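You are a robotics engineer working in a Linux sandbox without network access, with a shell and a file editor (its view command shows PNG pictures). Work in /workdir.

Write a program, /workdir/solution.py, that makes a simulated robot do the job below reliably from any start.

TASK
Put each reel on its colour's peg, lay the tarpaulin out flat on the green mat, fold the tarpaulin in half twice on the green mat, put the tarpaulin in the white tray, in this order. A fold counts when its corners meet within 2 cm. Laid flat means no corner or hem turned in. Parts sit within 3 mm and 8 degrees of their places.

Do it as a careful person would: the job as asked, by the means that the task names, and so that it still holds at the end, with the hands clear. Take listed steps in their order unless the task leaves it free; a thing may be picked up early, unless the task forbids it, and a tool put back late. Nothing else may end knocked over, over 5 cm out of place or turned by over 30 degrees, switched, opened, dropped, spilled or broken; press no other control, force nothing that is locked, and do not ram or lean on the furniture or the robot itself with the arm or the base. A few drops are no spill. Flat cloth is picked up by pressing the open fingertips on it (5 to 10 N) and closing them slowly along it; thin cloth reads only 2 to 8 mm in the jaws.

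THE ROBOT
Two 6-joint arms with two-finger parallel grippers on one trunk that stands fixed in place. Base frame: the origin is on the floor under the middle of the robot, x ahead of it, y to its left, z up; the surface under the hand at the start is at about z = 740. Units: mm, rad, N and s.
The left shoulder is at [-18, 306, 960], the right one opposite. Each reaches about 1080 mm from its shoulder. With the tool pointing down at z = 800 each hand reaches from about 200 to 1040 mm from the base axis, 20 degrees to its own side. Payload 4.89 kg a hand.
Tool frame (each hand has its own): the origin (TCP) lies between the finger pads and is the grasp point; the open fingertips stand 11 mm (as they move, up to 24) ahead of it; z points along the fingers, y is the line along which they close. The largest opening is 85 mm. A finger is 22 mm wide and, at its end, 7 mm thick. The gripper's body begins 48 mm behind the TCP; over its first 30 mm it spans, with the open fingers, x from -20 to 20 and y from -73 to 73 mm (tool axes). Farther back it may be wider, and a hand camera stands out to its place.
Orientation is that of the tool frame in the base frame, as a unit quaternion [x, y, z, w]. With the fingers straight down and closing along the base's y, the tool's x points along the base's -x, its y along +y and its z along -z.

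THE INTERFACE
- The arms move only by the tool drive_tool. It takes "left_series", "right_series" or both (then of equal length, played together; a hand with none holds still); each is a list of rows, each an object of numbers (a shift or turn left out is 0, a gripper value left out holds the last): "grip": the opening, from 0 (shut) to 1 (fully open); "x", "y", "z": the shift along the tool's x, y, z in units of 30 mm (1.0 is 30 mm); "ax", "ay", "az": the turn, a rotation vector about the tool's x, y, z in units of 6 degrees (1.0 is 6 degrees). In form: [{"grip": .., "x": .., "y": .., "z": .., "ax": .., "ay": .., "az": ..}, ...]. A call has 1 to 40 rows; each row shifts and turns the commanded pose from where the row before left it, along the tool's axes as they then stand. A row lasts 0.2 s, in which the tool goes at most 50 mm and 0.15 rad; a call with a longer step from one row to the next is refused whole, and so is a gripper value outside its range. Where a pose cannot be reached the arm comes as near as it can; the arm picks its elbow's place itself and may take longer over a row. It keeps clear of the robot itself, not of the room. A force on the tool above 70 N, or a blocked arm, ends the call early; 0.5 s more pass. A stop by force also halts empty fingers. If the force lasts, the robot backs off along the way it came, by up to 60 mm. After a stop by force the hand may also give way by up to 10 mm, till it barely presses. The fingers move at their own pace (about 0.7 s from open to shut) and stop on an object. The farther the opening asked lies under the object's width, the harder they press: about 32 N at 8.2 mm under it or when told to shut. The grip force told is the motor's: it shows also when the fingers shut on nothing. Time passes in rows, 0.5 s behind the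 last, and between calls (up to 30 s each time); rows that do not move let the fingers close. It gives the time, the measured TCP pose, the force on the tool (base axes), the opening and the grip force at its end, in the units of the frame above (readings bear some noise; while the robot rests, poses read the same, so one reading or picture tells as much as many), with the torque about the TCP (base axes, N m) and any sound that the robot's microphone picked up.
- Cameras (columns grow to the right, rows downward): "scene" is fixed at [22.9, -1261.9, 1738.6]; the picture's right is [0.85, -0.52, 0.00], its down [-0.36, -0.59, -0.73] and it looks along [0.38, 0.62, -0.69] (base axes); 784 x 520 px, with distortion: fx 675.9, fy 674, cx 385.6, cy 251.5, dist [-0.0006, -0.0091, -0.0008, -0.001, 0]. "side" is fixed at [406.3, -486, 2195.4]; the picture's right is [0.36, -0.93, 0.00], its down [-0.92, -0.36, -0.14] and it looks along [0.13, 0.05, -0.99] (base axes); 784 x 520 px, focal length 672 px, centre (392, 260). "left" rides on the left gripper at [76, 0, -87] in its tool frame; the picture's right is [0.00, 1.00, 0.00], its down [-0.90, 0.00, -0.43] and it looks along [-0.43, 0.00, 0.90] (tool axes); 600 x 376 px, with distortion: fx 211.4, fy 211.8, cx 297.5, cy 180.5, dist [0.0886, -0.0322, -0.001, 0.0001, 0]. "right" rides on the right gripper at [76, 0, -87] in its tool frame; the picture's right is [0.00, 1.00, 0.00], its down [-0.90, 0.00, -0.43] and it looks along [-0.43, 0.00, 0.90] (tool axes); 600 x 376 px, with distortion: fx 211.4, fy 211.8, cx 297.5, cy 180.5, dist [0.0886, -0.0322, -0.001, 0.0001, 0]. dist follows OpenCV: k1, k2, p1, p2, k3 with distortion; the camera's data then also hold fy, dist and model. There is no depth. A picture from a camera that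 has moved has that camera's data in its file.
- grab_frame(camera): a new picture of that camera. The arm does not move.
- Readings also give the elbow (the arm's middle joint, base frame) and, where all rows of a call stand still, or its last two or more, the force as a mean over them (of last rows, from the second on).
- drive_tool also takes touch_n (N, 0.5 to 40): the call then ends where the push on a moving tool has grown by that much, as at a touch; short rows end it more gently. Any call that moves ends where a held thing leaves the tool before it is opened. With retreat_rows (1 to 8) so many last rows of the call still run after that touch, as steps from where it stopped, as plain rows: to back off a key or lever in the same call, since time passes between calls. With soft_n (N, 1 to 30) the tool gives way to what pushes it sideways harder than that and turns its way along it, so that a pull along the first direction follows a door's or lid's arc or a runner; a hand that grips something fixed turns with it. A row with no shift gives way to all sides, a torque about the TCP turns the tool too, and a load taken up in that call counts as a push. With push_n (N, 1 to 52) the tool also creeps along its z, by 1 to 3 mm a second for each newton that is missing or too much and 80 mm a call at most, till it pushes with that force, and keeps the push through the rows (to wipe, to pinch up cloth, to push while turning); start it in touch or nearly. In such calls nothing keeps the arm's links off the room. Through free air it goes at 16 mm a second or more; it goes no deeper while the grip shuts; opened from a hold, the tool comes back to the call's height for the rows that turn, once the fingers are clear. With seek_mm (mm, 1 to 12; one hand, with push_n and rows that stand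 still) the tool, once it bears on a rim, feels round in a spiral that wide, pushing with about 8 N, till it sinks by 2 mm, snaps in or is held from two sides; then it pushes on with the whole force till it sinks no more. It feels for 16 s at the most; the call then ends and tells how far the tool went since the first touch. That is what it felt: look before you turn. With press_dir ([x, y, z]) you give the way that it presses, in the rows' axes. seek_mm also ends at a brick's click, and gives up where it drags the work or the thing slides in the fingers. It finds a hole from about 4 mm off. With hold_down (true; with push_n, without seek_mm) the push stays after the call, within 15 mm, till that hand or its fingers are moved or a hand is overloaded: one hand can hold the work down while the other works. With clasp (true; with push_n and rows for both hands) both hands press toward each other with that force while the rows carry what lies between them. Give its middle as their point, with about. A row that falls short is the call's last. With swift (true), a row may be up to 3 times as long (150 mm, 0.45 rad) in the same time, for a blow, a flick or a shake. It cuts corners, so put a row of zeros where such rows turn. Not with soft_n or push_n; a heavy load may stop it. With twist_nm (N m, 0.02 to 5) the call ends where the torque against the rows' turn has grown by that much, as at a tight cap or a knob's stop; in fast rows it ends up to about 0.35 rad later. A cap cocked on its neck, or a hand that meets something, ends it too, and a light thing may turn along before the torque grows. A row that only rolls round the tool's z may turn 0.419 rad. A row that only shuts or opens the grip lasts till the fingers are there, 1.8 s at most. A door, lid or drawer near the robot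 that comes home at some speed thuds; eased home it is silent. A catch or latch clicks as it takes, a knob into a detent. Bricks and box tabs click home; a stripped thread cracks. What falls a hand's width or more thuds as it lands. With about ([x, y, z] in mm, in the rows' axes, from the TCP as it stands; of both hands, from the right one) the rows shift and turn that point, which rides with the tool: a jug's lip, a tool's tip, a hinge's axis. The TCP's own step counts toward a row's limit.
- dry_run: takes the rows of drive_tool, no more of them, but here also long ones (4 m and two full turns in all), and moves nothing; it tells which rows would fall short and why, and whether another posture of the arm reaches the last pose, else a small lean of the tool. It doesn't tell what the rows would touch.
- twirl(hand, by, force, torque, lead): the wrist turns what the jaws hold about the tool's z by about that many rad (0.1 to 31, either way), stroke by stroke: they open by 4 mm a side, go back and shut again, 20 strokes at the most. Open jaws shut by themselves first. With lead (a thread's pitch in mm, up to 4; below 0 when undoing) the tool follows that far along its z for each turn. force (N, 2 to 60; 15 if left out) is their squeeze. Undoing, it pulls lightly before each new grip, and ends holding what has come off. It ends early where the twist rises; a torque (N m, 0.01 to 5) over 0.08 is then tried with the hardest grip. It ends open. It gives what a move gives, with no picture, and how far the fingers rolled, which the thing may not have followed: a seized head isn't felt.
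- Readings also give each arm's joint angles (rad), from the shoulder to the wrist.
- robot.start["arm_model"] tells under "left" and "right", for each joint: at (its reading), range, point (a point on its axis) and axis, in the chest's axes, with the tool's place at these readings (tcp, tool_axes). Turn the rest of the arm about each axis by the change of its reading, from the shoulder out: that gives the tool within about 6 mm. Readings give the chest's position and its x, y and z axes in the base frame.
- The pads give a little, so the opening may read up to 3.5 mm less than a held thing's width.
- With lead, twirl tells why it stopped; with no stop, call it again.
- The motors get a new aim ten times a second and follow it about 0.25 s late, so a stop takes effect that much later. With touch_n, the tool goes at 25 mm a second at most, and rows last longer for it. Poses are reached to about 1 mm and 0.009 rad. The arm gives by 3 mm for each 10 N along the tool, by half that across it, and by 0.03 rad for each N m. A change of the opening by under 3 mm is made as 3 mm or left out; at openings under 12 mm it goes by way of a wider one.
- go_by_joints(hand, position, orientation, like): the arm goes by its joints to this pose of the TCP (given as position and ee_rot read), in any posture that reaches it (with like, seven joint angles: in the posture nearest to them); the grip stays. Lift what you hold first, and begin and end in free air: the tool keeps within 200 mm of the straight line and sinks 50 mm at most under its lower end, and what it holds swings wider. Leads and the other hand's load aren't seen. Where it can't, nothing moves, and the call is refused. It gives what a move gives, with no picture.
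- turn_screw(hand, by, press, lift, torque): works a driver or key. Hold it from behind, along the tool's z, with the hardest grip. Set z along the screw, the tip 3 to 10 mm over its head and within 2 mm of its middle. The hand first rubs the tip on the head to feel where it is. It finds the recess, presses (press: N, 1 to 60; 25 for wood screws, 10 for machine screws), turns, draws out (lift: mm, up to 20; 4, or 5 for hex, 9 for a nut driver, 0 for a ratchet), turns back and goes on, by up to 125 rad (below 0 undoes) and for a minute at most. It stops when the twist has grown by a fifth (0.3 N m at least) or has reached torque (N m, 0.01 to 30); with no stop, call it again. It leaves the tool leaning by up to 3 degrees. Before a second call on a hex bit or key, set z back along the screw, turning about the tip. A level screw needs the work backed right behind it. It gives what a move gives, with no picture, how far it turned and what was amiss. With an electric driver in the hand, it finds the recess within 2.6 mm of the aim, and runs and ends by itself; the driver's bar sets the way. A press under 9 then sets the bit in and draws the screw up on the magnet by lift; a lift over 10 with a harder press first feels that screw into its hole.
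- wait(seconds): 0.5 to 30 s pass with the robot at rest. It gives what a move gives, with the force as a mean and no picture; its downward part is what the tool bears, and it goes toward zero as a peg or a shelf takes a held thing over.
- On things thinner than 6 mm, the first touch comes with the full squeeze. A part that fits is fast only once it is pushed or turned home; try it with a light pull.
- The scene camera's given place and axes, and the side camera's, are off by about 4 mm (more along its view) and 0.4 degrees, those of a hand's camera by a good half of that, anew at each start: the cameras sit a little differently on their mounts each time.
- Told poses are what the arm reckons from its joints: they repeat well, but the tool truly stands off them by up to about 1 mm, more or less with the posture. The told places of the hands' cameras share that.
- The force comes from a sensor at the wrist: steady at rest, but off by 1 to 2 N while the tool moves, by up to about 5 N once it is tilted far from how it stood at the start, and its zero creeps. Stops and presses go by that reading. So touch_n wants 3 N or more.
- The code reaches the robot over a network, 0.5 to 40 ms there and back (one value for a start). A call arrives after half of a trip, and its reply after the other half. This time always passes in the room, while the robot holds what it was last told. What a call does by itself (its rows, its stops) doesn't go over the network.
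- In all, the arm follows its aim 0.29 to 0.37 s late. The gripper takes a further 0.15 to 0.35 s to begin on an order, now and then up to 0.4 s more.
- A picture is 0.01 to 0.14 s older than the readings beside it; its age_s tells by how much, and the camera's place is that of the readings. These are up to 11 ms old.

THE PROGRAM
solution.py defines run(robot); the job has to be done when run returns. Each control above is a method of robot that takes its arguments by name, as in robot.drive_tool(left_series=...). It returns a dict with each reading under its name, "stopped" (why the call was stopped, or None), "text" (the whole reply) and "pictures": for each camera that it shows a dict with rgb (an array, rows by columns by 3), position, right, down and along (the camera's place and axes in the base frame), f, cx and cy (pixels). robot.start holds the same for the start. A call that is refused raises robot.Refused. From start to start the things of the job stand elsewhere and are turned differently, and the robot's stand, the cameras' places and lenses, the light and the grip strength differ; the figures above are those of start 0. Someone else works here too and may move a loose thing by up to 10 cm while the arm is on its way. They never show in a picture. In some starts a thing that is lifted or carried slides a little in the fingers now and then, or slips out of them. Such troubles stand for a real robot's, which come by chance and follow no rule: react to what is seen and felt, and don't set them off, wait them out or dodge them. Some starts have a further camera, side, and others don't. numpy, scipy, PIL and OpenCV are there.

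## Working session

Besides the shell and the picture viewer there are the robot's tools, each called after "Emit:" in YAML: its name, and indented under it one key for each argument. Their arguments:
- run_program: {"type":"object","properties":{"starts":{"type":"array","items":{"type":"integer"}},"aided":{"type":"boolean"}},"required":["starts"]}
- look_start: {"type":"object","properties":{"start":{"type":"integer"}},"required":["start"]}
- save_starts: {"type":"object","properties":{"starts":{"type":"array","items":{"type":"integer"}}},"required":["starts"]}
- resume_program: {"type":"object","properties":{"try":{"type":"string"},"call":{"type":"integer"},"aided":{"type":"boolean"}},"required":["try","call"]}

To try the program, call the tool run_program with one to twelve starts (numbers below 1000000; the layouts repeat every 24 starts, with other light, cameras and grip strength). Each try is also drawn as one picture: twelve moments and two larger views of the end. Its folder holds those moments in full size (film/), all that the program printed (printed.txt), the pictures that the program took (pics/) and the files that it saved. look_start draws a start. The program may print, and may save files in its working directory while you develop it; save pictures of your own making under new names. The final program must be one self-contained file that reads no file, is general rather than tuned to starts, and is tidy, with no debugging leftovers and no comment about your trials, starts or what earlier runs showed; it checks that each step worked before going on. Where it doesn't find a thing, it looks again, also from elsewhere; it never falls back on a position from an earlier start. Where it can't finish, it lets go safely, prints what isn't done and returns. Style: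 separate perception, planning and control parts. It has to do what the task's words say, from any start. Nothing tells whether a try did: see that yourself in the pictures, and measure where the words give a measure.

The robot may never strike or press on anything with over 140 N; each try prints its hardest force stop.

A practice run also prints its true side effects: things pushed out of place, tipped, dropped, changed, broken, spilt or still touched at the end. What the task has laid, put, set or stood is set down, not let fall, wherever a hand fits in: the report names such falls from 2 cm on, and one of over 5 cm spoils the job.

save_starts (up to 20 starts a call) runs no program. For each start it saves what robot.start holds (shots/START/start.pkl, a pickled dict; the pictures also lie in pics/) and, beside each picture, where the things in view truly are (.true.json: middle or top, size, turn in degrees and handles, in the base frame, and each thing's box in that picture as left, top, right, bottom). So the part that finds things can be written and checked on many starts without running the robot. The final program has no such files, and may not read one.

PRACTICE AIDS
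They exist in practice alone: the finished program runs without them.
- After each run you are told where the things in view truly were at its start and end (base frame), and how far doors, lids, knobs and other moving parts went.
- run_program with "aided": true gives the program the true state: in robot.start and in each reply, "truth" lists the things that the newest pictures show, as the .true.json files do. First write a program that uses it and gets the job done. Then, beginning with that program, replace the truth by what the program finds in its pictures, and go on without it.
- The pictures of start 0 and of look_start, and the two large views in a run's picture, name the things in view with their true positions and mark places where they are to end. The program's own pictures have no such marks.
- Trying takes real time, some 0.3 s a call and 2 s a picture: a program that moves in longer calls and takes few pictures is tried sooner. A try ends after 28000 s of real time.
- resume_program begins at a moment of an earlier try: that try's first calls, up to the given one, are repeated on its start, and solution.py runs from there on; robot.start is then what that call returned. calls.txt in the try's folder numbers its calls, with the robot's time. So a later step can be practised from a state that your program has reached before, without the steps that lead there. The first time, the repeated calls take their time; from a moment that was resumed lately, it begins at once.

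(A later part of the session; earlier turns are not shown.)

```bash
cd /workdir; cat dev/src/c_planning.py
```

```text
# ======================================================================
# Planning
# ======================================================================

REEL_OPENING = 50.0
REEL_GRIP = 21.0
REEL_RELEASE = 38.0
REEL_CARRY_Z = PEG_TOP_Z + 10 + REEL_HEIGHT / 2
TIPPING_LEAN = 1.13
SLIDE_OPENING = 42.0
SLIDE_INSET = 34.0
FOLD_OPENING = 42.0
FOLD_INSET = 12.0
FOLD_SKEW = 0.3
TENT_HEIGHT = 50.0
LAY_LEAN = 0.5
LAY_HEIGHT = 7.0
OVERHANG = 25.0
HEM_INSET = 20.0
SCOOP_LEAN = 0.7
SCOOP_DEPTH = 40.0
SCOOP_GAP = 5.0
HEM_LEAN = 0.2
HEM_HEIGHT = 12.0
PEAK = 2.0
LONE_ASIDE = 30.0
FOLD_ASIDE = 30.0

ReelPlan = namedtuple('ReelPlan', 'hand yaw pick_axes place_axes')
RescuePlan = namedtuple('RescuePlan', 'hand pick lean opening place yaw')
SlidePlan = namedtuple('SlidePlan', 'paths result')
PinchPlan = namedtuple('PinchPlan', 'spots axes direction track result')
Station = namedtuple('Station', 'point angle lean opening', defaults=[0.0])
Grip = namedtuple('Grip', 'aside slant')
HemPlan = namedtuple('HemPlan', 'grips grasp stations')


class Arm:
    """The inverse kinematics of one arm, elbow up, as spheres that cover its links."""

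    UPPER_ARM, FOREARM, WRIST_OFFSET, WRIST, TOOL = 425.0, 392.0, 134.0, 100.0, 242.0
    STRETCH = 803.0
    ROLL = 2.85
    RADII = np.array([65, 65, 50, 48, 62, 60, 60, 45, 38, 38, 28])

    def __init__(self, hand, start):
        self.base = np.array(start['arm_model'][hand]['point'][0]) + start['chest position']
        self.side = 1 if hand == 'left' else -1

    def facing(self, pose):
        """The bearing of the arm's plane."""
        wrist = pose.p - self.TOOL * pose.R[:, 2] - self.base
        return bearing(wrist) + self.side * math.asin(min(1.0, self.WRIST_OFFSET / math.hypot(*wrist[:2])))

    def links(self, pose, reserve=0.0):
        """Centres of the spheres, or None where the arm cannot take the pose."""
        x, y, z = pose.R.T
        ahead = heading(self.facing(pose))
        outward = self.side * left_of(ahead)
        wrist_axis = unit((z @ ahead) * UP - z[2] * ahead)
        wrist = pose.p - self.TOOL * z
        bend = wrist - self.WRIST * wrist_axis
        end = bend + self.WRIST_OFFSET * outward
        span = length(end - self.base)
        if not 140 < span < self.STRETCH - reserve or x @ wrist_axis > -math.cos(self.ROLL):
            return None
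        slope = math.atan2(end[2] - self.base[2], (end - self.base) @ ahead) + math.acos(
            (span ** 2 + self.UPPER_ARM ** 2 - self.FOREARM ** 2) / (2 * span * self.UPPER_ARM))
        elbow = self.base + self.UPPER_ARM * (math.cos(slope) * ahead + math.sin(slope) * UP)
        return np.array([elbow - 138 * outward, elbow, (2 * elbow + end) / 3, (elbow + 2 * end) / 3, end, bend, wrist,
                         pose.p - 150 * z, pose.p - 75 * z + 35 * y, pose.p - 75 * z - 35 * y,
                         pose.p + pose.R @ CAMERA_IN_TOOL])


class Workspace:
    """Where the arms may be: in reach, clear of each other, and short of whatever is behind the tarpaulin."""

    def __init__(self, start, mat, tarp):
        self.arms = {hand: Arm(hand, start) for hand in HANDS}
        self.mat = mat
        self.limit = mat.local(tarp)[1] + 100

    def hands_near(self, point):
        return sorted(HANDS, key=lambda hand: apart(self.arms[hand].base, point))

    def fits(self, hand, poses, reserve=0.0):
        for pose in poses:
            links = self.arms[hand].links(pose, reserve)
            if links is None or np.max(self.mat.local(links)[:, 1] + Arm.RADII) > self.limit - reserve:
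                return False
        return True

    def gap(self, poses):
        """The room between the two arms at {hand: pose}."""
        left, right = (self.arms[hand].links(poses[hand], -13) for hand in HANDS)
        if left is None or right is None:
            return math.inf
        return np.min(np.linalg.norm(left[:, None] - right, axis=-1) - Arm.RADII[:, None] - Arm.RADII)

    def routes(self, starts, goals):
        """Straight ways between poses, {hand: poses}, on which no wrist rolls through its stop."""
        ends = {}
        for hand, goal in goals.items():
            ends[hand] = []
            for pose in (starts[hand], goal):
                yaw, lean = yaw_and_lean(pose.R)
                facing = self.arms[hand].facing(pose)
                ends[hand].append(np.array([*pose.p, facing + wrap(yaw - facing), *lean]))
        parts = max(math.ceil(max(length(b[:3] - a[:3]) / 120, length(b[3:] - a[3:]) / 0.42, 1))
                    for a, b in ends.values())
        return {hand: [Pose(x[:3], pointing(x[3], x[4:])) for x in np.linspace(a, b, parts + 1)[1:]]
                for hand, (a, b) in ends.items()}

    def parking(self, hand, now, other, other_poses):
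        """A drawn-in pose, as near to the present one as leaves the other arm room."""
        base = self.arms[hand].base
        options = []
        for swing in np.arange(-0.9, 1.0, 0.15):
            angle = bearing(now.p - base) + swing
            pose = Pose(at_height(base + 410 * heading(angle), TABLE_Z + 300), pointing(angle))
            if abs(angle) < 1.2 and self.fits(hand, [pose]):
                room = min(self.gap({hand: pose, other: theirs}) for theirs in other_poses)
                options.append((min(room, 130) - 20 * abs(swing), pose))
        return max(options, key=lambda option: option[0])[1] if options else now

    def look_pose(self, hand, point, height, yaw, ahead=0.0):
        """A pose with the camera at this height over point, leaning out as far as the reach demands."""
        outward = heading(bearing(point - self.arms[hand].base))
        for lean in np.arange(0, 0.62, 0.05):
            axes = pointing(yaw, lean * outward)
            pose = Pose(point - axes @ (CAMERA_IN_TOOL + [-ahead, 0, height]), axes)
            if self.fits(hand, [pose], reserve=5):
                return pose
        return None


def cheapest(options):
    """The plan of the cheapest (cost, plan), or None if there is none."""
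    return min(options, key=lambda option: option[0], default=(0, None))[1]


def reel_pose(centre, axes):
    """The pose in which the pads hold the upper part of an upright reel with this centre."""
    return Pose(centre + 3 * UP - 13 * axes[:, 2], axes)


def camera_over(point, pose):
    """The pose shifted level so that its camera is over point."""
    return Pose(at_height(point - pose.R @ CAMERA_IN_TOOL, pose.p[2]), pose.R)


def plan_reel(space, hands, reel, peg, others, tray):
    """The hand and the tool's axes for taking the reel and for setting it on its peg."""
    def usable(hand, place, axes):
        high = reel_pose(at_height(place, REEL_CARRY_Z), axes)
        low = reel_pose(at_height(place, MAT_Z + REEL_HEIGHT / 2), axes)
        return space.fits(hand, [low, high, camera_over(place, high)], reserve=5)

    def finger_room(yaw):
        fingers = [reel + side * (REEL_OPENING / 2 + 6) * left_of(heading(yaw)) for side in (-1, 1)]
        return min([apart(finger, other) - REEL_RADIUS for finger in fingers for other in others]
                   + [abs(tray.outline.margin(finger)) for finger in fingers] + [40])

    to_reel = math.copysign(1, tray.outline.v @ (reel - peg))
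    along_row = [tray.outline.angle + side * math.pi / 2 + slant
                 for slant in (0, 0.3, -0.3, 0.6, -0.6) for side in (to_reel, -to_reel)]
    for lean, hand in itertools.product((0.0, 0.17, 0.34), hands):
        def axes(yaw, lean=lean):
            return pointing(yaw, lean * heading(yaw))
        place = next((yaw for yaw in along_row if usable(hand, peg, axes(yaw))), None)
        if place is None:
            continue
        picks = [place + change for change in np.linspace(-math.pi, math.pi, 25)]
        picks = [yaw for yaw in picks if finger_room(yaw) > 14 and usable(hand, reel, axes(yaw))]
        if picks:
            pick = max(picks, key=lambda yaw, place=place: finger_room(yaw) - 4 * abs(yaw - place))
            return ReelPlan(hand, pick, axes(pick), axes(place))
    return None


def rescue_pose(centre, yaw, lean=0.0):
    """The pose in which the pads reach a little past the reel's middle; a lean leaves the camera uppermost."""
    axes = pointing(yaw, -lean * heading(yaw))
    return Pose(centre - 16 * axes[:, 2] + 4 * lean * UP, axes)


def plan_rescue(space, hands, reel, upright, columns, tray):
    """How to take a fallen or far reel from among the columns, each (place, radius), and where to put it down."""
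    def finger_room(centre, yaw, opening):
        fingers = [Rect(centre + side * (opening / 2 + 4) * left_of(heading(yaw)), yaw, (22, 8)) for side in (-1, 1)]
        rooms = [length(np.maximum(abs(finger.local(place)) - finger.size / 2, 0)) - radius
                 for finger in fingers for place, radius in columns]
        for corner in np.vstack([finger.corners() for finger in fingers]):
            inside = tray.outline.margin(corner)
            divider = abs(tray.outline.local(corner)[0] + PEGS_TO_TRAY - PEGS_TO_DIVIDER) if inside > 0 else math.inf
            rooms.append(min(abs(inside - WALL / 2), divider) - WALL / 2)
        return min(rooms + [8])

    z = (TRAY_FLOOR_Z if tray.outline.margin(reel.centre) > 0 else MAT_Z) + REEL_RADIUS
    yaws = reel.angle + np.linspace(0, 2 * math.pi, 24 if upright else 4, endpoint=False)
    picks = []
    for yaw, shift, opening in itertools.product(yaws, [0] if upright else np.linspace(-9, 9, 7), (44.0, 35.0)):
        centre = at_height(reel.centre + shift * heading(yaw), z)
        room = finger_room(centre, yaw, opening)
        if room > -1.5:
            picks.append((room - 0.2 * abs(shift) + 0.05 * opening, centre, yaw, opening))
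    picks.sort(key=lambda option: -option[0])
    for lean, (_, centre, yaw, opening), hand in itertools.product((0, 0.3, -0.3, 0.6, 0.9), picks, hands):
        pick = rescue_pose(centre, yaw, lean)
        if space.fits(hand, [pick, raised(pick, 60)], reserve=5):
            leans = [lean] if upright or lean else [0, TIPPING_LEAN]
            place = _free_place(space, hand, leans, [place for place, _ in columns])
            if place:
                return RescuePlan(hand, pick, lean, opening, *place)
    return None


def _free_place(space, hand, leans, others):
    """The place on the mat and the yaw that give the leaning hand most room."""
    options = []
    for a, b, yaw in itertools.product(range(-120, 41, 40), range(-120, 81, 40), np.radians(range(0, 360, 45))):
        place = space.mat.at(a, b, MAT_Z + REEL_RADIUS)
        body = [place + distance * heading(yaw) for distance in (0, 50, 100)]
        room = min(apart(point, other) for point in body for other in others)
        options.append((min(room, 110, 2 * space.mat.grown(30).margin(body[-1])) - 0.05 * math.hypot(a, b), place, yaw))
    for _, place, yaw in sorted(options, key=lambda option: -option[0]):
        poses = [raised(rescue_pose(place, yaw, lean), height) for height in (60, 0) for lean in leans]
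        if space.fits(hand, poses, reserve=15):
            if np.min((space.arms[hand].links(poses[-1])[:, 2] - Arm.RADII)[:7]) > PEG_TOP_Z + 10:
                return place, yaw
    return None


def trailing(now, spot, legs):
    """The rectangles that a sheet passes as it trails behind the drawn spot.

    Each leg is (slant, distance): the spot moves at that slant to the line from the sheet's middle.
    """
    hitch = length(spot) + (0.27 * length(now.size)) ** 2 / length(spot)
    slants, steps = np.repeat(np.reshape(legs, (-1, 2)) * [1, 1 / 3], 3, axis=0).T
    swings = steps * np.sin(slants) / hitch
    angles = now.angle + np.cumsum(swings)
    moves = steps * np.exp(1j * (angles - swings / 2 + bearing(spot) + slants))
    centres = complex(*now.at(*spot)[:2]) + np.cumsum(moves) - complex(*spot) * np.exp(1j * angles)
    return [Rect((centre.real, centre.imag), angle, now.size) for centre, angle in zip(centres, angles)]


def _press_paths(space, hand, points, angles):
    """The ways (cost, poses) in which a hand can press on the cloth all along these points."""
    paths = []
    for lean, quarter in itertools.product((0, 0.2, -0.2, 0.4, -0.4), range(4)):
        yaws = np.array(angles) + quarter * math.pi / 2
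        poses = [raised(tips_at(at_height(point, MAT_Z + 2), pointing(yaw, lean * heading(yaw)), SLIDE_OPENING),
                        11 * abs(lean)) for point, yaw in zip(points, yaws)]
        if space.fits(hand, poses + [raised(poses[0], 62)], reserve=5):
            paths.append((abs(lean) + 0.01 * abs(wrap(yaws[0] - space.arms[hand].facing(poses[0]))), poses))
    return sorted(paths, key=lambda path: path[0])


def plan_pull(space, now, goal):
    """One hand presses near the sheet's rim and draws it toward goal; cloth that is pushed or twisted rucks up."""
    start = space.mat.local(now.corners())
    low = np.minimum(start.min(0), -space.mat.size / 2 - (45, 15))
    high = np.maximum(start.max(0), space.mat.size / 2 + (150, 60))

    def misfit(legs, spot, goal):
        corners = np.array([stage.corners() for stage in trailing(now, spot, legs)[2::3]])
        local = space.mat.local(corners)
        beyond = np.maximum(local - high, low - local).clip(0)
        strain = np.sqrt(legs[1::2] + 1) * (0.1 + 0.25 * legs[::2] ** 2)
        return np.concatenate([(corners[-1] - goal.corners()).ravel() / 2, beyond.ravel(), strain])

    options = []
    for shares, flip in itertools.product(itertools.product((-1, 0, 1), repeat=2), (-math.pi, 0, math.pi)):
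        turned = Rect(goal.centre, goal.angle + flip, now.size)
        if any(shares) and abs(turned.angle - now.angle) < 2.2:
            spot = (now.size / 2 - SLIDE_INSET) * shares
            fit = least_squares(misfit, [0, 5] * 3, bounds=([-1.35, 0] * 3, [1.35, 400] * 3), x_scale=[1, 200] * 3,
                                args=(spot, turned), max_nfev=20)
            options.append((fit.cost, spot, [now] + trailing(now, spot, fit.x)))
    plans = []
    for cost, spot, stages in sorted(options, key=lambda option: option[0])[:8]:
        for hand in HANDS:
            paths = _press_paths(space, hand, [stage.at(*spot) for stage in stages], [stage.angle for stage in stages])
            plans += [(cost + 100 * lean, SlidePlan({hand: poses}, stages[-1])) for lean, poses in paths[:1]]
    return cheapest(plans)


def slack(corners, size):
    """How much each side falls short of its length, as [axis][side]."""
    return np.array([[size[0] - apart(corners[0], corners[1]), size[0] - apart(corners[3], corners[2])],
                     [size[1] - apart(corners[0], corners[3]), size[1] - apart(corners[1], corners[2])]])


def plan_stretch(space, sheet, size, axis):
    """Two hands press near opposite hems and draw the slack out of the sheet, along the side that has most."""
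    first, second = slack(sheet.corners, size)[axis].clip(0.1)
    ends = sheet.corners[[[0, 3], [1, 2]] if axis == 0 else [[0, 1], [3, 2]]]
    for share in np.clip(1.5 * (second - first) / (second + first), -1, 1) * np.array([1, 0.6, 0.3, 0]):
        weight = 0.5 + share * (0.5 - SLIDE_INSET / size[1 - axis])
        hems = [at_height((1 - weight) * one + weight * other, 0) for one, other in ends]
        outward = unit(hems[1] - hems[0])
        travel = max(0.0, size[axis] - apart(*hems)) / 2 + 3
        lines = [[hem + side * outward * distance for distance in (-SLIDE_INSET + 6, -SLIDE_INSET + 6 + travel)]
                 for hem, side in zip(hems, (-1, 1))]
        pairs = [(left[0] + right[0], left[1], right[1]) for order in (lines, lines[::-1])
                 for left, right in itertools.product(*(_press_paths(space, hand, line, [sheet.rect.angle] * 2)
                                                        for hand, line in zip(HANDS, order)))]
        for _, *paths in sorted(pairs, key=lambda pair: pair[0]):
            if all(space.gap(dict(zip(HANDS, poses))) > 15 for poses in zip(*paths)):
                return SlidePlan(dict(zip(HANDS, paths)), Rect(sheet.rect.centre, sheet.rect.angle, size))
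    return None


def track_poses(spot, axes, direction, track):
    """Poses of shut fingers along a track of (advance, height, lean), the fingertips trailing."""
    return [tips_at(spot + advance * direction + height * UP, tilt(-lean * direction) @ axes)
            for advance, height, lean in track]


def fold_line(sheet):
    """The two places to pinch, so that the corners meet when the sheet hangs from them, and half its length."""
    corners = sheet.corners
    first, second = (corners[0] + corners[3]) / 2, (corners[1] + corners[2]) / 2
    middle, across = (first + second) / 2, (corners[3] - corners[0] + corners[2] - corners[1]) / 2
    along = -left_of(unit(across))
    along = unit(along + FOLD_SKEW * (unit(second - first) - along))
    reach, aside = Rect(middle, bearing(along), (0, 0)).local(sheet.outline).T
    spots = []
    for end, inward in ((first, 1), (second, -1)):
        hem = reach[(abs(aside) < 25) & (abs(reach - (end - middle) @ along) < 30)]
        edge = np.median(hem) if len(hem) else (end - middle) @ along
        spots.append(at_height(middle + along * (edge + inward * FOLD_INSET), MAT_Z + 1))
    return spots, length(across) / 2


def lower_layer_shift(sheet, direction):
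    """Which way the lower half of a skewed sheet will stick out, once it is folded and laid down along direction."""
    corners = sheet.corners
    across = corners[3] - corners[0] + corners[2] - corners[1]
    crease = unit(corners[1] - corners[0] + corners[2] - corners[3])
    return crease * (across @ crease) * math.copysign(0.5, across @ direction)


def hang_and_lay(hang, end):
    """The track that lifts a sheet till it hangs, and draws it flat with a shallow touchdown."""
    landing = [(0, hang + 16, 0), (18, hang + 2, 0), (62, hang - 16, 0), (98, hang - 40, 0),
               (58 + hang, LAY_HEIGHT, LAY_LEAN)]
    start = end - landing[-1][0]
    return [(0, TENT_HEIGHT, 0), (0, hang + 20, 0)] + [(start + way, height, lean) for way, height, lean in landing]


def plan_fold(space, sheet, reserve=0.0):
    """Two hands pinch the ends of the fold, lift the sheet and lay its halves down together."""
    spots, half = fold_line(sheet)
    along = unit(spots[1] - spots[0])
    middle = (spots[0] + spots[1]) / 2
    weak = space.arms[space.hands_near(middle)[1]]
    directions = sorted((left_of(along), -left_of(along)), key=lambda way: way @ (middle - weak.base))
    left_first = apart(spots[0], weak.base) < apart(spots[1], weak.base)
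    spots = dict(zip(HANDS, spots if left_first == (weak.side > 0) else spots[::-1]))
    plans = []
    for direction, share in itertools.product(directions, (0.65, 0.8, 0.9, 1.0, 1.1)):
        track = hang_and_lay(half - FOLD_OPENING / 2, share * half - FOLD_OPENING / 2)
        result = Rect(middle + (share - 0.5) * half * direction, bearing(direction),
                      (half, apart(*spots.values()) + 2 * FOLD_INSET))
        if space.mat.margin(result.corners()) < reserve / 2:
            continue
        options = {hand: _fold_holds(space, hand, spot, unit(middle - spot), direction, track, reserve)
                   for hand, spot in spots.items()}
        for left, right in sorted(itertools.product(*options.values()), key=lambda pair: pair[0][0] + pair[1][0]):
            if all(space.gap(dict(zip(HANDS, poses))) > 12 + reserve / 2 for poses in zip(left[2], right[2])):
                axes = dict(zip(HANDS, (left[1], right[1])))
                plans.append((left[0] + right[0] + 0.01 * share, PinchPlan(spots, axes, direction, track, result)))
                break
    return cheapest(plans)


def _fold_holds(space, hand, spot, inward, direction, track, reserve):
    """The ways (cost, axes, poses) in which one hand can follow the track, leaning along the fold."""
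    holds = []
    for flip, lean in itertools.product((0, 1), np.arange(-0.3, 0.51, 0.05)):
        axes = pointing(bearing(inward) + flip * math.pi, lean * inward)
        poses = track_poses(spot, axes, direction, [track[2], (0, 0, 0), track[1], track[-1]])
        if space.fits(hand, poses, reserve):
            holds.append((lean ** 2 + 0.01 * flip, axes, poses))
    return holds


def place_for_fold(space, now):
    """The place on the mat, well in from its edges and toward the farther arm, from which both hands can fold the sheet."""
    weak = space.arms[space.hands_near(space.mat.centre)[1]].base
    places = []
    for quarter, a, b in itertools.product(range(-2, 2), range(-60, 61, 6), range(-96, 97, 12)):
        rotation = wrap(space.mat.angle + quarter * math.pi / 2 - now.angle)
        place = Rect(space.mat.at(a, b), now.angle + rotation, now.size)
        margin = space.mat.margin(place.corners())
        if margin > 9 and abs(rotation) < 2.2:
            places.append((0.5 * max(apart(place.centre, weak), 850) + 0.2 * apart(place.centre, now.centre)
                           - min(margin, 18) + 60 * abs(rotation) + 5 * rotation, place))
    places = [place for _, place in sorted(places, key=lambda option: option[0])]
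    return next((place for reserve in (12, 4) for place in places[:6] + places[6::7]
                 if plan_fold(space, Sheet(place, place.corners(), place.corners()), reserve)), None)


def plan_shift(space, stages, lead):
    """One hand presses on a folded sheet, lead mm from its middle along u, and moves it through the rectangles."""
    steps = stages[:1]
    for now, goal in zip(stages, stages[1:]):
        count = math.ceil(max(abs(goal.angle - now.angle) / 0.3, apart(now.centre, goal.centre) / 60, 1))
        steps += [Rect(now.centre + share * (goal.centre - now.centre), now.angle + share * (goal.angle - now.angle),
                       now.size) for share in np.linspace(0, 1, count + 1)[1:]]
    points, angles = [step.at(lead, 0) for step in steps], [step.angle for step in steps]
    return cheapest([(cost + 0.001 * apart(points[0], space.arms[hand].base), SlidePlan({hand: poses}, steps[-1]))
                     for hand in HANDS for cost, poses in _press_paths(space, hand, points, angles)[:1]])


def near_hem(sheet):
    """The frame that has its origin in the middle of the sheet's first hem, with u pointing into the sheet."""
    right, left = sheet.corners[[0, 3]]
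    return Rect((right + left) / 2, bearing(-left_of(left - right)), (0, apart(right, left)))


def over_the_edge(sheet, edge, side, overhangs):
    """Where the sheet lies when its near corners, right and left, jut out so far over the table's edge at side."""
    hem = near_hem(sheet)
    angle = edge.angle + (overhangs[1] - overhangs[0]) / hem.size[1]
    placed = Rect(edge.at(-np.mean(overhangs), side), angle, hem.size)
    return Rect(placed.at(*hem.local(sheet.rect.centre)), sheet.rect.angle + wrap(angle - hem.angle), sheet.rect.size)


def hem_pose(hand, grip, station):
    """A hand's pose at a station, whose point lies on the line through the lower fingertips, at the hem's middle."""
    way = heading(station.angle)
    inward = left_of(way) * (-1 if hand == 'left' else 1)
    axes = tilt(station.lean * way) @ pointing(bearing(inward), grip.slant * inward)
    jaws = math.cos(station.lean) * way + math.sin(station.lean) * UP
    return tips_at(station.point + grip.aside * left_of(way) + station.opening / 2 * jaws, axes, station.opening)


def hem_paths(grips, stations):
    return {hand: [hem_pose(hand, grip, station) for station in stations] for hand, grip in grips.items()}


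def scoop(grasp):
    """Stations that bring the open lower fingers under the jutting hem and lift it, up to the station grasp."""
    return [Station(grasp.point + way * heading(grasp.angle) + height * UP, grasp.angle, grasp.lean, FULL_OPENING)
            for way, height in ((-45, 60), (-42, -SCOOP_DEPTH), (-2, -SCOOP_DEPTH), (-1, -14), (0, -4))]


def closing(grasp):
    """Stations that shut the jaws after the scoop, while the lower fingertips keep nearly still."""
    return [Station(grasp.point - 4 * share * UP, grasp.angle, grasp.lean, share * FULL_OPENING)
            for share in np.linspace(1, 0, 11)]


def hem_plans(space, asides, grasp, stations):
    """The ways in which the hands, {hand: place along the hem}, can scoop it up and carry it; upright ones first."""
    stations_all = scoop(grasp) + stations
    usable = [[grip for grip in (Grip(aside, slant) for slant in np.arange(-0.5, 0.66, 0.05))
               if space.fits(hand, hem_paths({hand: grip}, stations_all)[hand])] for hand, aside in asides.items()]
    for choice in sorted(itertools.product(*usable), key=lambda choice: sum(grip.slant ** 2 for grip in choice)):
        grips = dict(zip(asides, choice))
        if len(grips) == 1 or all(space.gap(dict(zip(grips, poses))) > 12
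                                  for poses in zip(*hem_paths(grips, stations_all).values())):
            yield HemPlan(grips, grasp, stations)


def both_corners(sheet):
    aside = near_hem(sheet).size[1] / 2 - HEM_INSET
    return {'left': aside, 'right': -aside}


def flap(sheet, grasp):
    """How far the hem will stand out beyond the fingertips, once it is folded over."""
    return (grasp.point - near_hem(sheet).centre) @ heading(grasp.angle) + SCOOP_GAP


def plan_landing(sheet, side):
    """Where the near hem is to fall in the second fold.

    A skewed sheet cannot meet exactly at both sides, so it is made to meet at side, where the loose corners are.
    """
    hem, near, far = near_hem(sheet), sheet.corners[[0, 3]], sheet.corners[[1, 2]]
    axis = bearing((far - near).sum(0))
    skew = wrap(axis - bearing(-left_of(near[1] - near[0] + far[1] - far[0])))
    corner = Rect(far[(side + 1) // 2], 2 * (axis - FOLD_SKEW * skew) - hem.angle, hem.size)
    return Rect(corner.at(0, -side * hem.size[1] / 2), corner.angle, hem.size)


def fold_over(start, end, peak):
    """Stations that take a hem up to the height peak, which sets the crease, and down to the station end."""
    shape = [(0.04, 25, start.lean), (0.21, peak - 20, start.lean / 3), (0.29, peak, 0),
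             (0.45, peak - 8, end.lean / 3), (0.69, peak - 40, end.lean / 1.5)]
    return [Station(at_height(start.point + share * (end.point - start.point), MAT_Z + height),
                    start.angle + share * wrap(end.angle - start.angle), lean) for share, height, lean in shape] + [end]


def second_fold_plans(space, sheet, grasp, side):
    """The ways to fold the near hem onto the far one: with both hands, or else with one near the loose corners."""
    landing = plan_landing(sheet, side)
    end = Station(landing.at(-flap(sheet, grasp), 0, MAT_Z + HEM_HEIGHT), landing.angle, -HEM_LEAN)
    stations = fold_over(grasp, end, apart(landing.centre, near_hem(sheet).centre) / 2 - flap(sheet, grasp) + PEAK)
    for asides in (both_corners(sheet), {space.hands_near(landing.centre)[0]: side * FOLD_ASIDE}):
        yield from hem_plans(space, asides, grasp, stations)


def corrected(plan, ahead, aside):
    """The plan of a fold whose hem is to fall so much farther ahead and to the left."""
    end, peak = plan.stations[-1], max(station.point[2] for station in plan.stations) - MAT_Z
    end = end._replace(point=Rect(end.point, end.angle, (0, 0)).at(ahead, aside, end.point[2]))
    return plan._replace(stations=fold_over(plan.grasp, end, peak + 0.6 * ahead))


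def into_the_bay(start, sheet, bay, flipped):
    """Stations that lift a sheet by its hem, carry it over the bay and draw it flat on the bay's floor."""
    askew = wrap(bearing(sheet.rect.centre - near_hem(sheet).centre) - start.angle)
    depths, sides = Rect(start.point, start.angle + askew, (0, 0)).local(sheet.corners).T
    hang, way = depths.max(), -1 if flipped else 1
    clear = TRAY_RIM_Z + hang + 25
    leans = start.lean * np.array([1, 0.4, 0, 0, 0, -0.3, -0.6, -0.85] if flipped else [1] * 8)
    lift = [(at_height(start.point + ahead * heading(start.angle), z), start.angle)
            for ahead, z in ((5, TABLE_Z + 30), (60, TABLE_Z + hang), (90, clear))]
    landing = [(bay.at(way * ahead, -(sides.min() + sides.max()) / 2, TRAY_FLOOR_Z + height), bay.angle - way * askew)
               for ahead, height in ((65, clear - TRAY_FLOOR_Z), (65, hang + 5), (37, hang - 12), (-5, hang - 50),
                                     (-35, HEM_HEIGHT + 3))]
    return [Station(point, angle, lean) for (point, angle), lean in zip(lift + landing, leans)]


def stow_plans(space, sheet, grasp, side, bay):
    """The ways to lay the folded sheet in the bay: with both hands, or else with one near the loose corners at side.

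    In one hand the sheet curls toward its underside; laid down the other way up, it falls open again.
    """
    yield from hem_plans(space, both_corners(sheet), grasp, into_the_bay(grasp, sheet, bay, False))
    for flipped in (True, False):
        yield from hem_plans(space, {space.hands_near(bay.centre)[0]: side * LONE_ASIDE}, grasp,
                             into_the_bay(grasp, sheet, bay, flipped))


def plan_half_turn(space, now):
    """One hand turns the folded sheet end for end, at the nearest place where it stays on the mat."""
    room = np.maximum(space.mat.size - length(now.size), 0) / 2
    centre = space.mat.at(*np.clip(space.mat.local(now.centre), -room, room))
    plans = (plan_shift(space, [now, Rect(centre, now.angle, now.size), Rect(centre, now.angle + half, now.size)], 0.0)
             for half in (math.pi, -math.pi))
    return next(filter(None, plans), None)
```

```bash
cd /workdir; cat dev/src/b_perception.py; cat dev/src/z_harness.py; cat dev/build.sh dev/xb.sh dev/x9.py
```

```text
# ======================================================================
# Perception
# ======================================================================

Blob = namedtuple('Blob', 'centre area outline surround')
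Tray = namedtuple('Tray', 'outline bay')
Sheet = namedtuple('Sheet', 'rect corners outline')


def greenness(rgb):
    return (rgb[..., 1] - np.maximum(rgb[..., 0], rgb[..., 2])) / rgb.max(-1)


class View:
    """One picture with the geometry of its camera."""

    def __init__(self, camera, picture):
        self.rgb = np.asarray(picture['rgb'], np.float32) / 255
        self.position = np.array(picture['position'], float)
        self.axes = np.array([picture['right'], picture['down'], picture['along']], float)
        self.matrix = np.array([[picture['f'], 0, picture['cx']],
                                [0, picture.get('fy', picture['f']), picture['cy']],
                                [0, 0, 1]], float)
        self.distortion = np.array(picture.get('dist', np.zeros(5)), float)
        self.finger_slope = 0.12 if camera in HANDS else math.inf
        coarse = cv2.resize(self.rgb, None, fx=0.25, fy=0.25, interpolation=cv2.INTER_AREA) + 1e-3
        mat = coarse[greenness(coarse) > 0.12]
        self.mat_brightness = float(np.percentile(mat[:, 1], 65)) if len(mat) > 400 else 0.31
        self.mat_greenness = float(np.median(greenness(mat))) if len(mat) > 400 else 0.28

    def remounted(self, mount):
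        """This view with its camera shifted (mm) and turned (mrad) along its own axes."""
        view = copy.copy(self)
        view.position = self.position + mount[:3] @ self.axes
        view.axes = turn(mount[3:] / 1000) @ self.axes
        return view

    def project(self, points):
        """Pixels of the points, and whether each is in the picture and clear of the fingers."""
        local = (points - self.position) @ self.axes.T
        depth = np.maximum(local[..., 2], 1e-3)
        x, y = np.clip(local[..., 0] / depth, -2, 2), np.clip(local[..., 1] / depth, -2, 2)
        k1, k2, p1, p2, k3 = self.distortion
        r2 = x * x + y * y
        radial = 1 + r2 * (k1 + r2 * (k2 + r2 * k3))
        bent = np.stack([x * radial + 2 * p1 * x * y + p2 * (r2 + 2 * x * x),
                         y * radial + 2 * p2 * x * y + p1 * (r2 + 2 * y * y)], -1)
        pixels = bent * self.matrix.diagonal()[:2] + self.matrix[:2, 2]
        inside = np.all((pixels > 1) & (pixels < np.array(self.rgb.shape[1::-1]) - 2), -1)
        return pixels, inside & (r2 < 2.4) & (y < self.finger_slope)

    def sample(self, points):
        """Colours at a grid of points, and whether each point is seen."""
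        pixels, seen = self.project(points)
        colours = cv2.remap(self.rgb, np.float32(pixels), None, cv2.INTER_CUBIC)
        return np.clip(colours, 1e-3, 1), seen

    def on_plane(self, pixels, z):
        flat = cv2.undistortPointsIter(np.float64(pixels).reshape(-1, 1, 2), self.matrix, self.distortion,
                                       None, None, (cv2.TERM_CRITERIA_COUNT, 20, 0)).reshape(-1, 2)
        rays = np.column_stack([flat, np.ones(len(flat))]) @ self.axes
        return self.position + rays * ((z - self.position[2]) / rays[:, 2])[:, None]


class TopView:
    """A view laid out on a level plane, in cells of step mm."""

    def __init__(self, view, area, z, step=1.0):
        a, b = (np.arange(-half, half, step) for half in area.size / 2)
        self.area, self.z, self.step, self.eye = area, z, step, view.position
        self.mat_greenness = view.mat_greenness
        self.points = area.at(a[:, None, None], b[None, :, None], z)
        colours, self.seen = view.sample(self.points)
        self.rgb = cv2.GaussianBlur(colours, (0, 0), 0.8) / view.mat_brightness

    def mask(self, colour):
        red, green, blue = np.moveaxis(self.rgb, -1, 0)
        bright = self.rgb.max(-1)
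        saturation = 1 - self.rgb.min(-1) / bright
        if colour == 'green':
            found = (greenness(self.rgb) > 0.12) & (green - red > 0.27 * bright) & (bright > 0.3)
        elif colour == 'vivid green':
            found = (greenness(self.rgb) > self.mat_greenness + 0.1) & (bright > 0.45)
        elif colour == 'blue':
            found = (blue - green > 0.11 * bright) & (blue - red > 0.2 * bright) & (bright < 2.2)
        elif colour == 'red':
            found = red - np.maximum(green, blue) > 0.5 * bright
        elif colour == 'yellow':
            found = (np.minimum(red, green) - blue > 0.42 * bright) & (red > 0.85 * green)
        else:
            found = (bright < 0.68) & (saturation < 0.33)
        return found & self.seen

    def columns(self, columns):
        """The cells in which upright cylinders, each (place, radius, top), show."""
        covered = np.zeros(self.seen.shape, np.uint8)
        for place, radius, top in columns:
            for z in np.arange(TRAY_FLOOR_Z, top + 1, 2.0):
                scale = (self.eye[2] - self.z) / (self.eye[2] - z)
                cell = (self.area.local(self.eye + scale * (place - self.eye)) + self.area.size / 2) / self.step
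                cv2.circle(covered, (round(cell[1]), round(cell[0])), round(radius * scale / self.step), 1, -1)
        return covered > 0

    def blobs(self, mask, least_area, gap=3.0, speck=3.0):
        """The patches of mask, largest first, with gaps closed and specks removed."""
        mask = np.uint8(mask)
        for operation, size in ((cv2.MORPH_CLOSE, gap), (cv2.MORPH_OPEN, speck)):
            mask = cv2.morphologyEx(mask, operation, self._disc(size))
        found = []
        for contour in cv2.findContours(mask, cv2.RETR_EXTERNAL, cv2.CHAIN_APPROX_NONE)[0]:
            if cv2.contourArea(contour) * self.step ** 2 < least_area:
                continue
            inside = cv2.drawContours(np.zeros_like(mask), [contour], 0, 1, -1)
            ring = (cv2.dilate(inside, self._disc(14)) > cv2.dilate(inside, self._disc(6))) & self.seen
            found.append(Blob(centre=self.points[inside > 0].mean(0),
                              area=inside.sum() * self.step ** 2,
                              outline=self.points[contour[:, 0, 1], contour[:, 0, 0]],
                              surround=np.median(self.rgb[ring].min(-1)) if ring.any() else 0.0))
        return sorted(found, key=lambda blob: -blob.area)

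    def _disc(self, diameter):
        cells = 2 * int(diameter / self.step / 2) + 1
        return cv2.getStructuringElement(cv2.MORPH_ELLIPSE, (cells, cells))


def find_mat(views):
    """The mat, with v pointing to the end at which the tarpaulin lies, and the tarpaulin's middle."""
    tops = [TopView(view, Rect((600, 0), 0.0, (1400, 2200)), MAT_Z, 3.0) for view in views]
    green = tops[0].blobs(np.any([top.mask('green') for top in tops], 0), 50000, gap=15, speck=30)
    blue = tops[0].blobs(np.any([top.mask('blue') for top in tops], 0), 15000, speck=15)
    if not green or not blue:
        return None
    seen = Rect.around(green[0].outline)
    tarp = min(blue, key=lambda blob: apart(blob.centre, seen.centre) / blob.area).centre
    seen = seen.facing(-left_of(tarp - seen.centre))
    a, b = seen.local(green[0].outline).T
    near, far = (np.median(a[side * a > seen.size[0] / 2 - 25]) for side in (-1, 1))
    end = np.median(b[b < 25 - seen.size[1] / 2])
    return Rect(seen.at((near + far) / 2, end + MAT_SIZE[1] / 2), seen.angle, MAT_SIZE), tarp


def shades(colour):
    return ('vivid green', 'green') if colour == 'green' else (colour,)


def round_patches(view, area, colour, z, ignored=()):
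    """Patches of this colour, apart from the ignored columns, that have about the size of a reel or a peg's disc."""
    top = TopView(view, area, z, 1.5)
    masks = [top.mask(shade) & ~top.columns(ignored) for shade in shades(colour)]
    patches = [patch for mask in masks for patch in top.blobs(mask, 220 if ignored else 350, gap=7, speck=8)]
    return [patch for patch in patches if patch.area < 2400 and Rect.around(patch.outline).size.max() < 75]


def find_pegs(view, area):
    """Rough places of the pegs: patches on white, one of each colour, that make an even row."""
    patches = [[patch.centre for patch in round_patches(view, area, colour, TRAY_FLOOR_Z + 4) if patch.surround > 1.1]
               for colour in COLOURS]

    def unevenness(places):
        places = np.array(places)
        along = places @ np.linalg.svd(places - places.mean(0))[2][0]
        steps = np.diff(places[np.argsort(along)], axis=0)
        return np.linalg.norm(steps - steps.mean(0), axis=1).max() + abs(length(steps.mean(0)) - TRAY_SIZE[1] / 4.25)

    row = min(itertools.product(*patches), key=unevenness, default=None)
    return dict(zip(COLOURS, row)) if row and unevenness(row) < 25 else None


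def peg_columns(peg, margin):
    return [(peg, DISC_RADIUS + margin, TRAY_FLOOR_Z), (peg, PEG_RADIUS + margin, PEG_TOP_Z)]


def find_reel(view, area, colour, pegs):
    """Rough place of the reel of this colour, if it is seen off its peg."""
    patches = round_patches(view, area, colour, MAT_Z + REEL_HEIGHT / 2, peg_columns(pegs[colour], 5))
    best = max(patches, key=lambda patch: patch.area ** 1.5 / Rect.around(patch.outline).size.max() ** 2, default=None)
    return None if best is None else best.centre


def find_fallen_reel(view, guess, colour, pegs, seated):
    """The square that a reel on its side shows from above, or None; pegs may hide a part of it."""
    top = TopView(view, Rect(guess, 0.0, (110, 110)), MAT_Z + REEL_RADIUS + 4)
    hidden = top.columns(peg_columns(pegs[colour], 1.5) + [(peg, PEG_RADIUS, PEG_TOP_Z) for peg in pegs.values()]
                         + [(pegs[name], REEL_RADIUS, TRAY_FLOOR_Z + REEL_HEIGHT) for name in seated])
    cells = np.stack(np.meshgrid(*[np.arange(-28.0, 29)] * 2, [0.0], indexing='ij'), -1)[:, :, 0]
    fits = []
    for shade, angle in itertools.product(shades(colour), np.radians(np.arange(0, 90, 3))):
        own = cv2.morphologyEx(np.uint8(top.mask(shade)), cv2.MORPH_CLOSE, np.ones((5, 5))) * 2.0 - 1
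        outside = np.abs(Rect((0, 0), angle, (0, 0)).local(cells)).max(-1) - (REEL_RADIUS + REEL_HEIGHT / 2) / 2
        square = np.clip(-outside, -1, 1) * (outside < 4)
        votes = np.where(hidden, 0.0, own)
        score = cv2.filter2D(votes, -1, np.maximum(square, 0)) + cv2.filter2D(np.maximum(votes, 0), -1, 2 * np.minimum(square, 0))
        best = np.unravel_index(score.argmax(), score.shape)
        fits.append((score[best], top.points[best], angle))
    score, centre, angle = max(fits, key=lambda fit: fit[0])
    return Rect(centre, angle, (2 * REEL_RADIUS,) * 2) if score > 170 else None


def find_circle(view, guess, radius):
    """Centre and rim pixels of a level circle that lies within a few mm of guess, or None."""
    angles = np.linspace(0, 2 * math.pi, 72, endpoint=False)
    spokes = np.array([heading(angle) for angle in angles])
    centre = guess
    for slack in (6.0, 2.5):
        radii = np.arange(radius - slack, radius + slack, 0.1)
        points = centre + spokes[:, None] * radii[None, :, None]
        colours, seen = view.sample(points)
        edges = np.linalg.norm(gaussian_filter1d(colours, 6, axis=1, order=1, mode='nearest'), axis=-1)
        rim = points[np.arange(len(angles)), edges.argmax(1)][seen.all(1)]
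        if len(rim) < 50:
            return None
        fit = least_squares(lambda c, rim=rim: np.linalg.norm(rim[:, :2] - c[:2], axis=1) - c[2],
                            [*centre[:2], radius], loss='cauchy', f_scale=0.3)
        centre = at_height(fit.x, guess[2])
    on_rim = abs(fit.fun) < 0.7
    if on_rim.sum() < 42 or abs(fit.x[2] - radius) > 1.3:
        return None
    return centre, view.project(rim[on_rim])[0]


def find_round_top(view, guess, colour, radius, reach):
    """Like find_circle, for a round face of this colour within reach of guess."""
    patches = round_patches(view, Rect(guess, 0.0, (2 * reach + 60,) * 2), colour, guess[2])
    patch = min(patches, key=lambda patch: apart(patch.centre, guess), default=None)
    if patch is None or apart(patch.centre, guess) > reach:
        return None
    return find_circle(view, patch.centre, radius)


def fit_mount(sightings):
    """The camera's error on its mount that makes views of the same discs agree, and the discs' places.

    Each sighting is (view, colour, rough centre, rim pixels). Returns None if they are too few or disagree.
    """
    if len({id(sighting[0]) for sighting in sightings}) < 3:
        return None
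    rough = {colour: centre[:2] for _, colour, centre, _ in sightings}
    colours = list(rough)

    def misfit(x):
        centres = dict(zip(colours, x[7:].reshape(-1, 2)))
        rims = [np.linalg.norm(view.remounted(x[:6]).on_plane(pixels, TRAY_FLOOR_Z)[:, :2] - centres[colour], axis=1)
                - x[6] for view, colour, _, pixels in sightings]
        return np.concatenate(rims + [x[:3] / 2, x[3:6] / 4])

    x = least_squares(misfit, np.concatenate([np.zeros(6), [DISC_RADIUS], *rough.values()])).x
    if np.std(misfit(x)) > 0.8:
        return None
    return x[:6], {colour: at_height(centre, TRAY_FLOOR_Z) for colour, centre in zip(colours, x[7:].reshape(-1, 2))}


def reel_is_seated(view, peg, colour):
    """Whether, seen from aslant, the reel shows beyond its disc just as far as a seated one does."""
    away = unit(at_height(peg - view.position, 0.0))
    slope = apart(peg, view.position) / (view.position[2] - TRAY_FLOOR_Z - REEL_HEIGHT)
    shares = []
    for height in (REEL_HEIGHT, REEL_HEIGHT + 14 / slope):
        far_side = Rect(peg + away * (REEL_RADIUS - 5), bearing(away), (4, 12))
        shares.append(TopView(view, far_side, TRAY_FLOOR_Z + height).mask(colour).mean())
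    return shares[0] > 0.5 > shares[1]


def find_tray(view, pegs):
    """The tray, which extends from the row of pegs to the side that is white."""
    places = np.array([at_height(place, 0.0) for place in pegs.values()])
    middle = places.mean(0)
    row = np.linalg.svd(places - middle)[2][0]

    def whiteness(way):
        top = TopView(view, Rect(middle + 100 * way, bearing(way), (80, 140)), TRAY_FLOOR_Z, 4.0)
        return np.median(top.rgb[top.seen].min(-1)) if top.seen.any() else 0.0

    way = max((left_of(row), -left_of(row)), key=whiteness)
    if whiteness(way) < 1.2:
        return None
    return Tray(Rect(middle + PEGS_TO_TRAY * way, bearing(way), TRAY_SIZE),
                Rect(middle + PEGS_TO_BAY * way, bearing(way), BAY_SIZE))


def find_table_edge(view, mat, side):
    """The frame on the table's front edge, level with the mat's middle and with u pointing inward; or None."""
    top = TopView(view, Rect(mat.at(-mat.size[0] / 2 - 55, side), mat.angle, (80, 460)), TABLE_Z)
    clear = (top.seen & ~top.mask('blue') & ~top.mask('green')).all(0)
    steps = np.linalg.norm(gaussian_filter1d(top.rgb, 1.0, axis=0, order=1), axis=-1)
    points = top.points[steps.argmax(0), np.arange(len(clear))][clear]
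    if len(points) < 60:
        return None
    depth, along = mat.local(points).T
    fit = least_squares(lambda line: np.append(line[0] + line[1] * (along - side) - depth, 300 * line[1]),
                        [np.median(depth), 0], loss='cauchy')
    if np.mean(abs(fit.fun) < 1.5) < 0.6:
        return None
    return Rect(mat.at(fit.x[0] - fit.x[1] * side, 0), mat.angle - fit.x[1], (0, 0))


def corner_of(outline, outward):
    """Where the two edges meet that form the outline's corner in the direction outward."""
    reach = outline @ outward
    tip = outline[reach > reach.max() - 1].mean(0)
    offsets = outline - tip
    near = abs(np.linalg.norm(offsets, axis=1) - 20) < 14
    edges = [outline[near & (side * offsets @ left_of(outward) > 0), :2] for side in (-1, 1)]
    if min(map(len, edges)) < 8:
        return tip
    normals = [np.linalg.svd(edge - edge.mean(0))[2][1] for edge in edges]
    meeting = np.linalg.lstsq(normals, [normal @ edge.mean(0) for normal, edge in zip(normals, edges)], rcond=None)[0]
    return at_height(meeting, tip[2]) if apart(meeting, tip) < 7 else tip


def find_sheet(view, expected, z):
    """The tarpaulin near the expected rectangle, with its axes named as those of that rectangle."""
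    top = TopView(view, expected.grown(170), z)
    patches = top.blobs(top.mask('blue'), 6000, gap=5, speck=0)
    if not patches:
        return None
    outline = patches[0].outline
    rect = Rect.around(outline).facing(expected.u)
    corners = np.array([corner_of(outline, heading(rect.angle + (2 * k - 3) * math.pi / 4)) for k in range(4)])
    return sheet_with(corners, outline)


def sheet_with(corners, outline):
    along_u = (corners[1] + corners[2] - corners[0] - corners[3]) / 2
    along_v = (corners[2] + corners[3] - corners[0] - corners[1]) / 2
    rect = Rect(corners.mean(0), bearing(along_u - left_of(along_v)), (length(along_u), length(along_v)))
    return Sheet(rect, corners, outline)


def straightened(sheet, flat):
    """The sheet as it would lie if its near hem did not droop, with the sides as long as those of flat."""
    corners = sheet.corners.copy()
    for near, far in ((0, 1), (3, 2)):
        corners[near] = corners[far] + unit(corners[near] - corners[far]) * apart(flat.corners[near], flat.corners[far])
    return sheet_with(corners, sheet.outline)


def sheet_facing(sheet, direction):
    """The same sheet, with its axes and corners renamed so that u is nearest to direction."""
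    rect = sheet.rect.facing(direction)
    quarters = round((rect.angle - sheet.rect.angle) / (math.pi / 2))
    return sheet._replace(rect=rect, corners=np.roll(sheet.corners, -quarters, axis=0))


def find_corner(view, guess, outward):
    """The corner of the tarpaulin that lies near guess beside the shut fingers, or None."""
    view = copy.copy(view)
    view.finger_slope = 0.5
    top = TopView(view, Rect(guess, 0.0, (130, 130)), guess[2], 0.7)
    patches = top.blobs(top.mask('blue'), 500, gap=3, speck=0)
    corner = corner_of(patches[0].outline, outward) if patches else None
    return corner if patches and apart(corner, guess) < 45 else None




# ---------------------------------------------------------------- dev harness
import time as _time, traceback as _tb, pickle as _pk
np.set_printoptions(precision=1, suppress=True, linewidth=200)
_STARTS = [(555,-81),(559,399),(459,456),(562,486),(453,476),(442,472),(488,478),(481,432),(565,346),(635,371),(571,491),(631,499),(443,407),(504,473),(480,364),(618,452),(569,317),(485,430),(555,294),(427,363),(548,463),(434,354),(480,447),(593,432)]
def log(*a):
    with open('log.txt', 'a') as f: print(*a, file=f)
class _Robot:
    def __init__(s, r):
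        s.r = r; s.start = r.start; s.Refused = r.Refused; s.truth = r.start.get('truth'); s.n = 0; s.t0 = _time.time(); s.clock = 0
    def __getattr__(s, k):
        f = getattr(s.r, k)
        def call(**kw):
            s.n += 1
            r = f(**kw)
            s.clock = r.get('clock', s.clock)
            if r.get('truth'): s.truth = r['truth']
            hs = [h for h in HANDS if f'{h}_series' in kw]
            if k == 'dry_run': log('  dry', r['text'][:60]); s.n -= 1
            elif k == 'grab_frame': log(f'  #{s.n} grab {kw["camera"]}')
            else: log(f'  #{s.n} t{s.clock} r{_time.time()-s.t0:.0f} {len(kw[hs[0]+"_series"]) if hs else k} rows', {a: b for a, b in kw.items() if 'series' not in a}, *[(h[0], r[h+'_position'], r[h+'_force'], r[h+'_opening']) for h in hs], ('STOP ' + r['stopped'][:150]) if r.get('stopped') else '')
            return r
        return call
    def thing(s, name):
        return next((t for t in s.truth or [] if t['name'] == name), None)
def _tarp(R, tag):
    t = R.thing('tarpaulin')
    if not t: return
    c = np.array(t['own_corners'])
    g = {f'{i}{j}': (c[i]-c[j]).round().astype(int).tolist() for i in range(4) for j in range(i+1, 4) if np.linalg.norm(c[i]-c[j]) < 100}
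    log('TARP', tag, c.astype(int).tolist(), 'top', t['top_z'], 'open', t['lies_open'], g, 'MAX', round(max([np.linalg.norm(v) for v in g.values()] + [0]), 1))
def _after(cls, name, fn):
    old = getattr(cls, name)
    def new(self, *a, **k):
        r = old(self, *a, **k); fn(self, r, *a, **k); return r
    setattr(cls, name, new)
def _before(cls, name, fn):
    old = getattr(cls, name)
    def new(self, *a, **k):
        fn(self, *a, **k); return old(self, *a, **k)
    setattr(cls, name, new)
def _rect(r): return f'[{r.centre[:2]} {math.degrees(r.angle):.1f} {r.size}]'
def _m(job, r, exp):
    log('SHEET', job.folds_done, _rect(job.sheet.rect), 'exp', _rect(exp), job.sheet.corners[:, :2].round().astype(int).tolist())
    _tarp(job.rig.robot, f'f{job.folds_done}')
_after(Job, 'measure', _m)
_after(Job, 'survey', lambda j, r: log('SURVEY mat', _rect(j.space.mat), 'limit', round(j.space.limit), 'bay', _rect(j.tray.bay), 'tray', _rect(j.tray.outline), {k: v[:2] for k, v in j.reels.items()}))
_after(Job, 'calibrate', lambda j, r, h: log('CALIB', h, j.rig.mounts.get(h), {k: v[:2] for k, v in j.pegs.items()}))
def _tk(rig, hand, pose, opening=None):
    t = [x['centre'] for x in rig.robot.truth or [] if 'reel' in x['name'] and apart(x['centre'], pose.p) < 20]
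    log('TAKE', hand, pose.p, np.degrees(yaw_and_lean(pose.R)[0]).round(), 'true', t)
_before(Rig, 'take_reel', _tk)
_after(Rig, 'seat_reel', lambda rig, r, hand, pose: log('SEAT', r, pose.p, rig.pose(hand).p - pose.p))
_before(Rig, 'slide', lambda rig, p: log('SLIDE', {h: (q[0].p[:2], q[-1].p[:2]) for h, q in p.paths.items()}, _rect(p.result)))
def _pn(rig, r, p):
    log('PINCH', r, {h: (p.spots[h][:2], round(math.degrees(yaw_and_lean(p.axes[h])[0])), (yaw_and_lean(p.axes[h])[1][:2]*10).round(), rig.opening(h), rig.tips(h) - p.spots[h]) for h in p.spots}, 'dir', round(math.degrees(bearing(p.direction)), 1), np.array(p.track)[[2, -1], 0])
    rig.last_plan = p
_after(Rig, 'pinch', _pn)
WATCH = False
def _true_gaps(rig, plan):
    t = rig.robot.thing('tarpaulin')
    if not t: return None
    c = np.array(t['own_corners'], float)
    tips = {h: rig.tips(h) for h in HANDS}
    along = unit(at_height(tips['left'] - tips['right'], 0)); d = left_of(along) * math.copysign(1, left_of(along) @ plan.direction)
    return [((x - tips['right']) @ along, (x - tips['right']) @ d, x[2] - MAT_Z) for x in c]
def _cg(job, r, plan):
    tg = _true_gaps(job.rig, plan)
    log('TENT', job.folds_done, 'seen', None if r is None else r.round(1).tolist(), 'true', None if tg is None else np.array(tg).round(1).tolist(), 'span', round(apart(job.rig.tips('left'), job.rig.tips('right')), 1), 'open', [job.rig.opening(h) for h in HANDS])
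_after(Job, 'corner_gaps', _cg)
_before(Job, 'rescue', lambda j, c, sq, up: log('RESCUE', c, _rect(sq), up))
_after(Rig, 'press', lambda rig, r, poses, o, f: log('PRESS', o, f, {h[0]: (rig.force(h), (rig.pose(h).R.T @ rig.readings[h + '_torque'] * 1000).round(), round(rig.tips(h)[2] - MAT_Z, 1), round(1000 * rig.pose(h).R[2, 1])) for h in poses}))
_after(Rig, 'tauten', lambda rig, r, spots: log('TAUT', length(r['left']), rig.force('left'), rig.force('right')))
_co = Job.corner_offset
def _co2(j, plan, side):
    r = _co(j, plan, side); log('OFFS', side, r, 'other', _co(j, plan, -side), 'flap', round(flap(j.sheet, plan.grasp), 1), 'lean', plan.stations[-1].lean); return r
Job.corner_offset = _co2
_after(Rig, 'take_hem', lambda rig, r, plan, n: log('HOLD', r, {k: np.round(v, 1) for k, v in plan.grips.items()}, 'open', [rig.opening(h) for h in HANDS]))
_before(Job, 'fold_again', lambda j: log('SHIFT', j.lower_shift, j.open_side))
_print = print
def print(*a, **k):
    _print(*a, **k)
    if 'file' not in k: log('PRINT', *a)
_run = run
def run(robot):
    k = min(range(24), key=lambda i: apart(_STARTS[i], robot.start['left_position']))
    v = variant(k); globals().update(v)
    log('LAYOUT', k, v, _time.strftime('%H:%M:%S'))
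    R = _Robot(robot)
    try: (globals().get('experiment') or _run)(R)
    except Exception: log('CRASH', _tb.format_exc()); _print('CRASH')
    log('END', _time.strftime('%H:%M:%S'), R.clock)
#!/bin/bash
# build.sh [variant file] : dev build ; build.sh final : clean build
cd /workdir
if [ "$1" = final ]; then cat dev/src/[a-e]_*.py > solution.py; else cat dev/src/[a-e]_*.py dev/src/z_harness.py ${1:-dev/v0.py} > solution.py; fi
python3 -c "import ast;ast.parse(open('/workdir/solution.py').read())" && wc -l solution.py; date
#!/bin/bash
cd /workdir; cat dev/xlib.py $1 > dev/_x.py; dev/build.sh dev/_x.py; ls runs | tail -1
PARENT = '034'
DEFAULTS = {}
PARAMS = {35: {}, 36: {'FOLD_ASIDE': 45., 'LONE_ASIDE': 20.}}
def _cs(rig, r, paths):
    rig.view('scene'); _tarp(rig.robot, 'carry')
_after(Rig, 'carry', _cs)
def experiment(job):
    job.measure(Rect((620.4, -457.6), math.radians(40.6), (181.5, 273.3)))
    job.open_side = -job.space.mat.v; job.lower_shift = -job.space.mat.u
    job.fold_again()
    job.stow()
```

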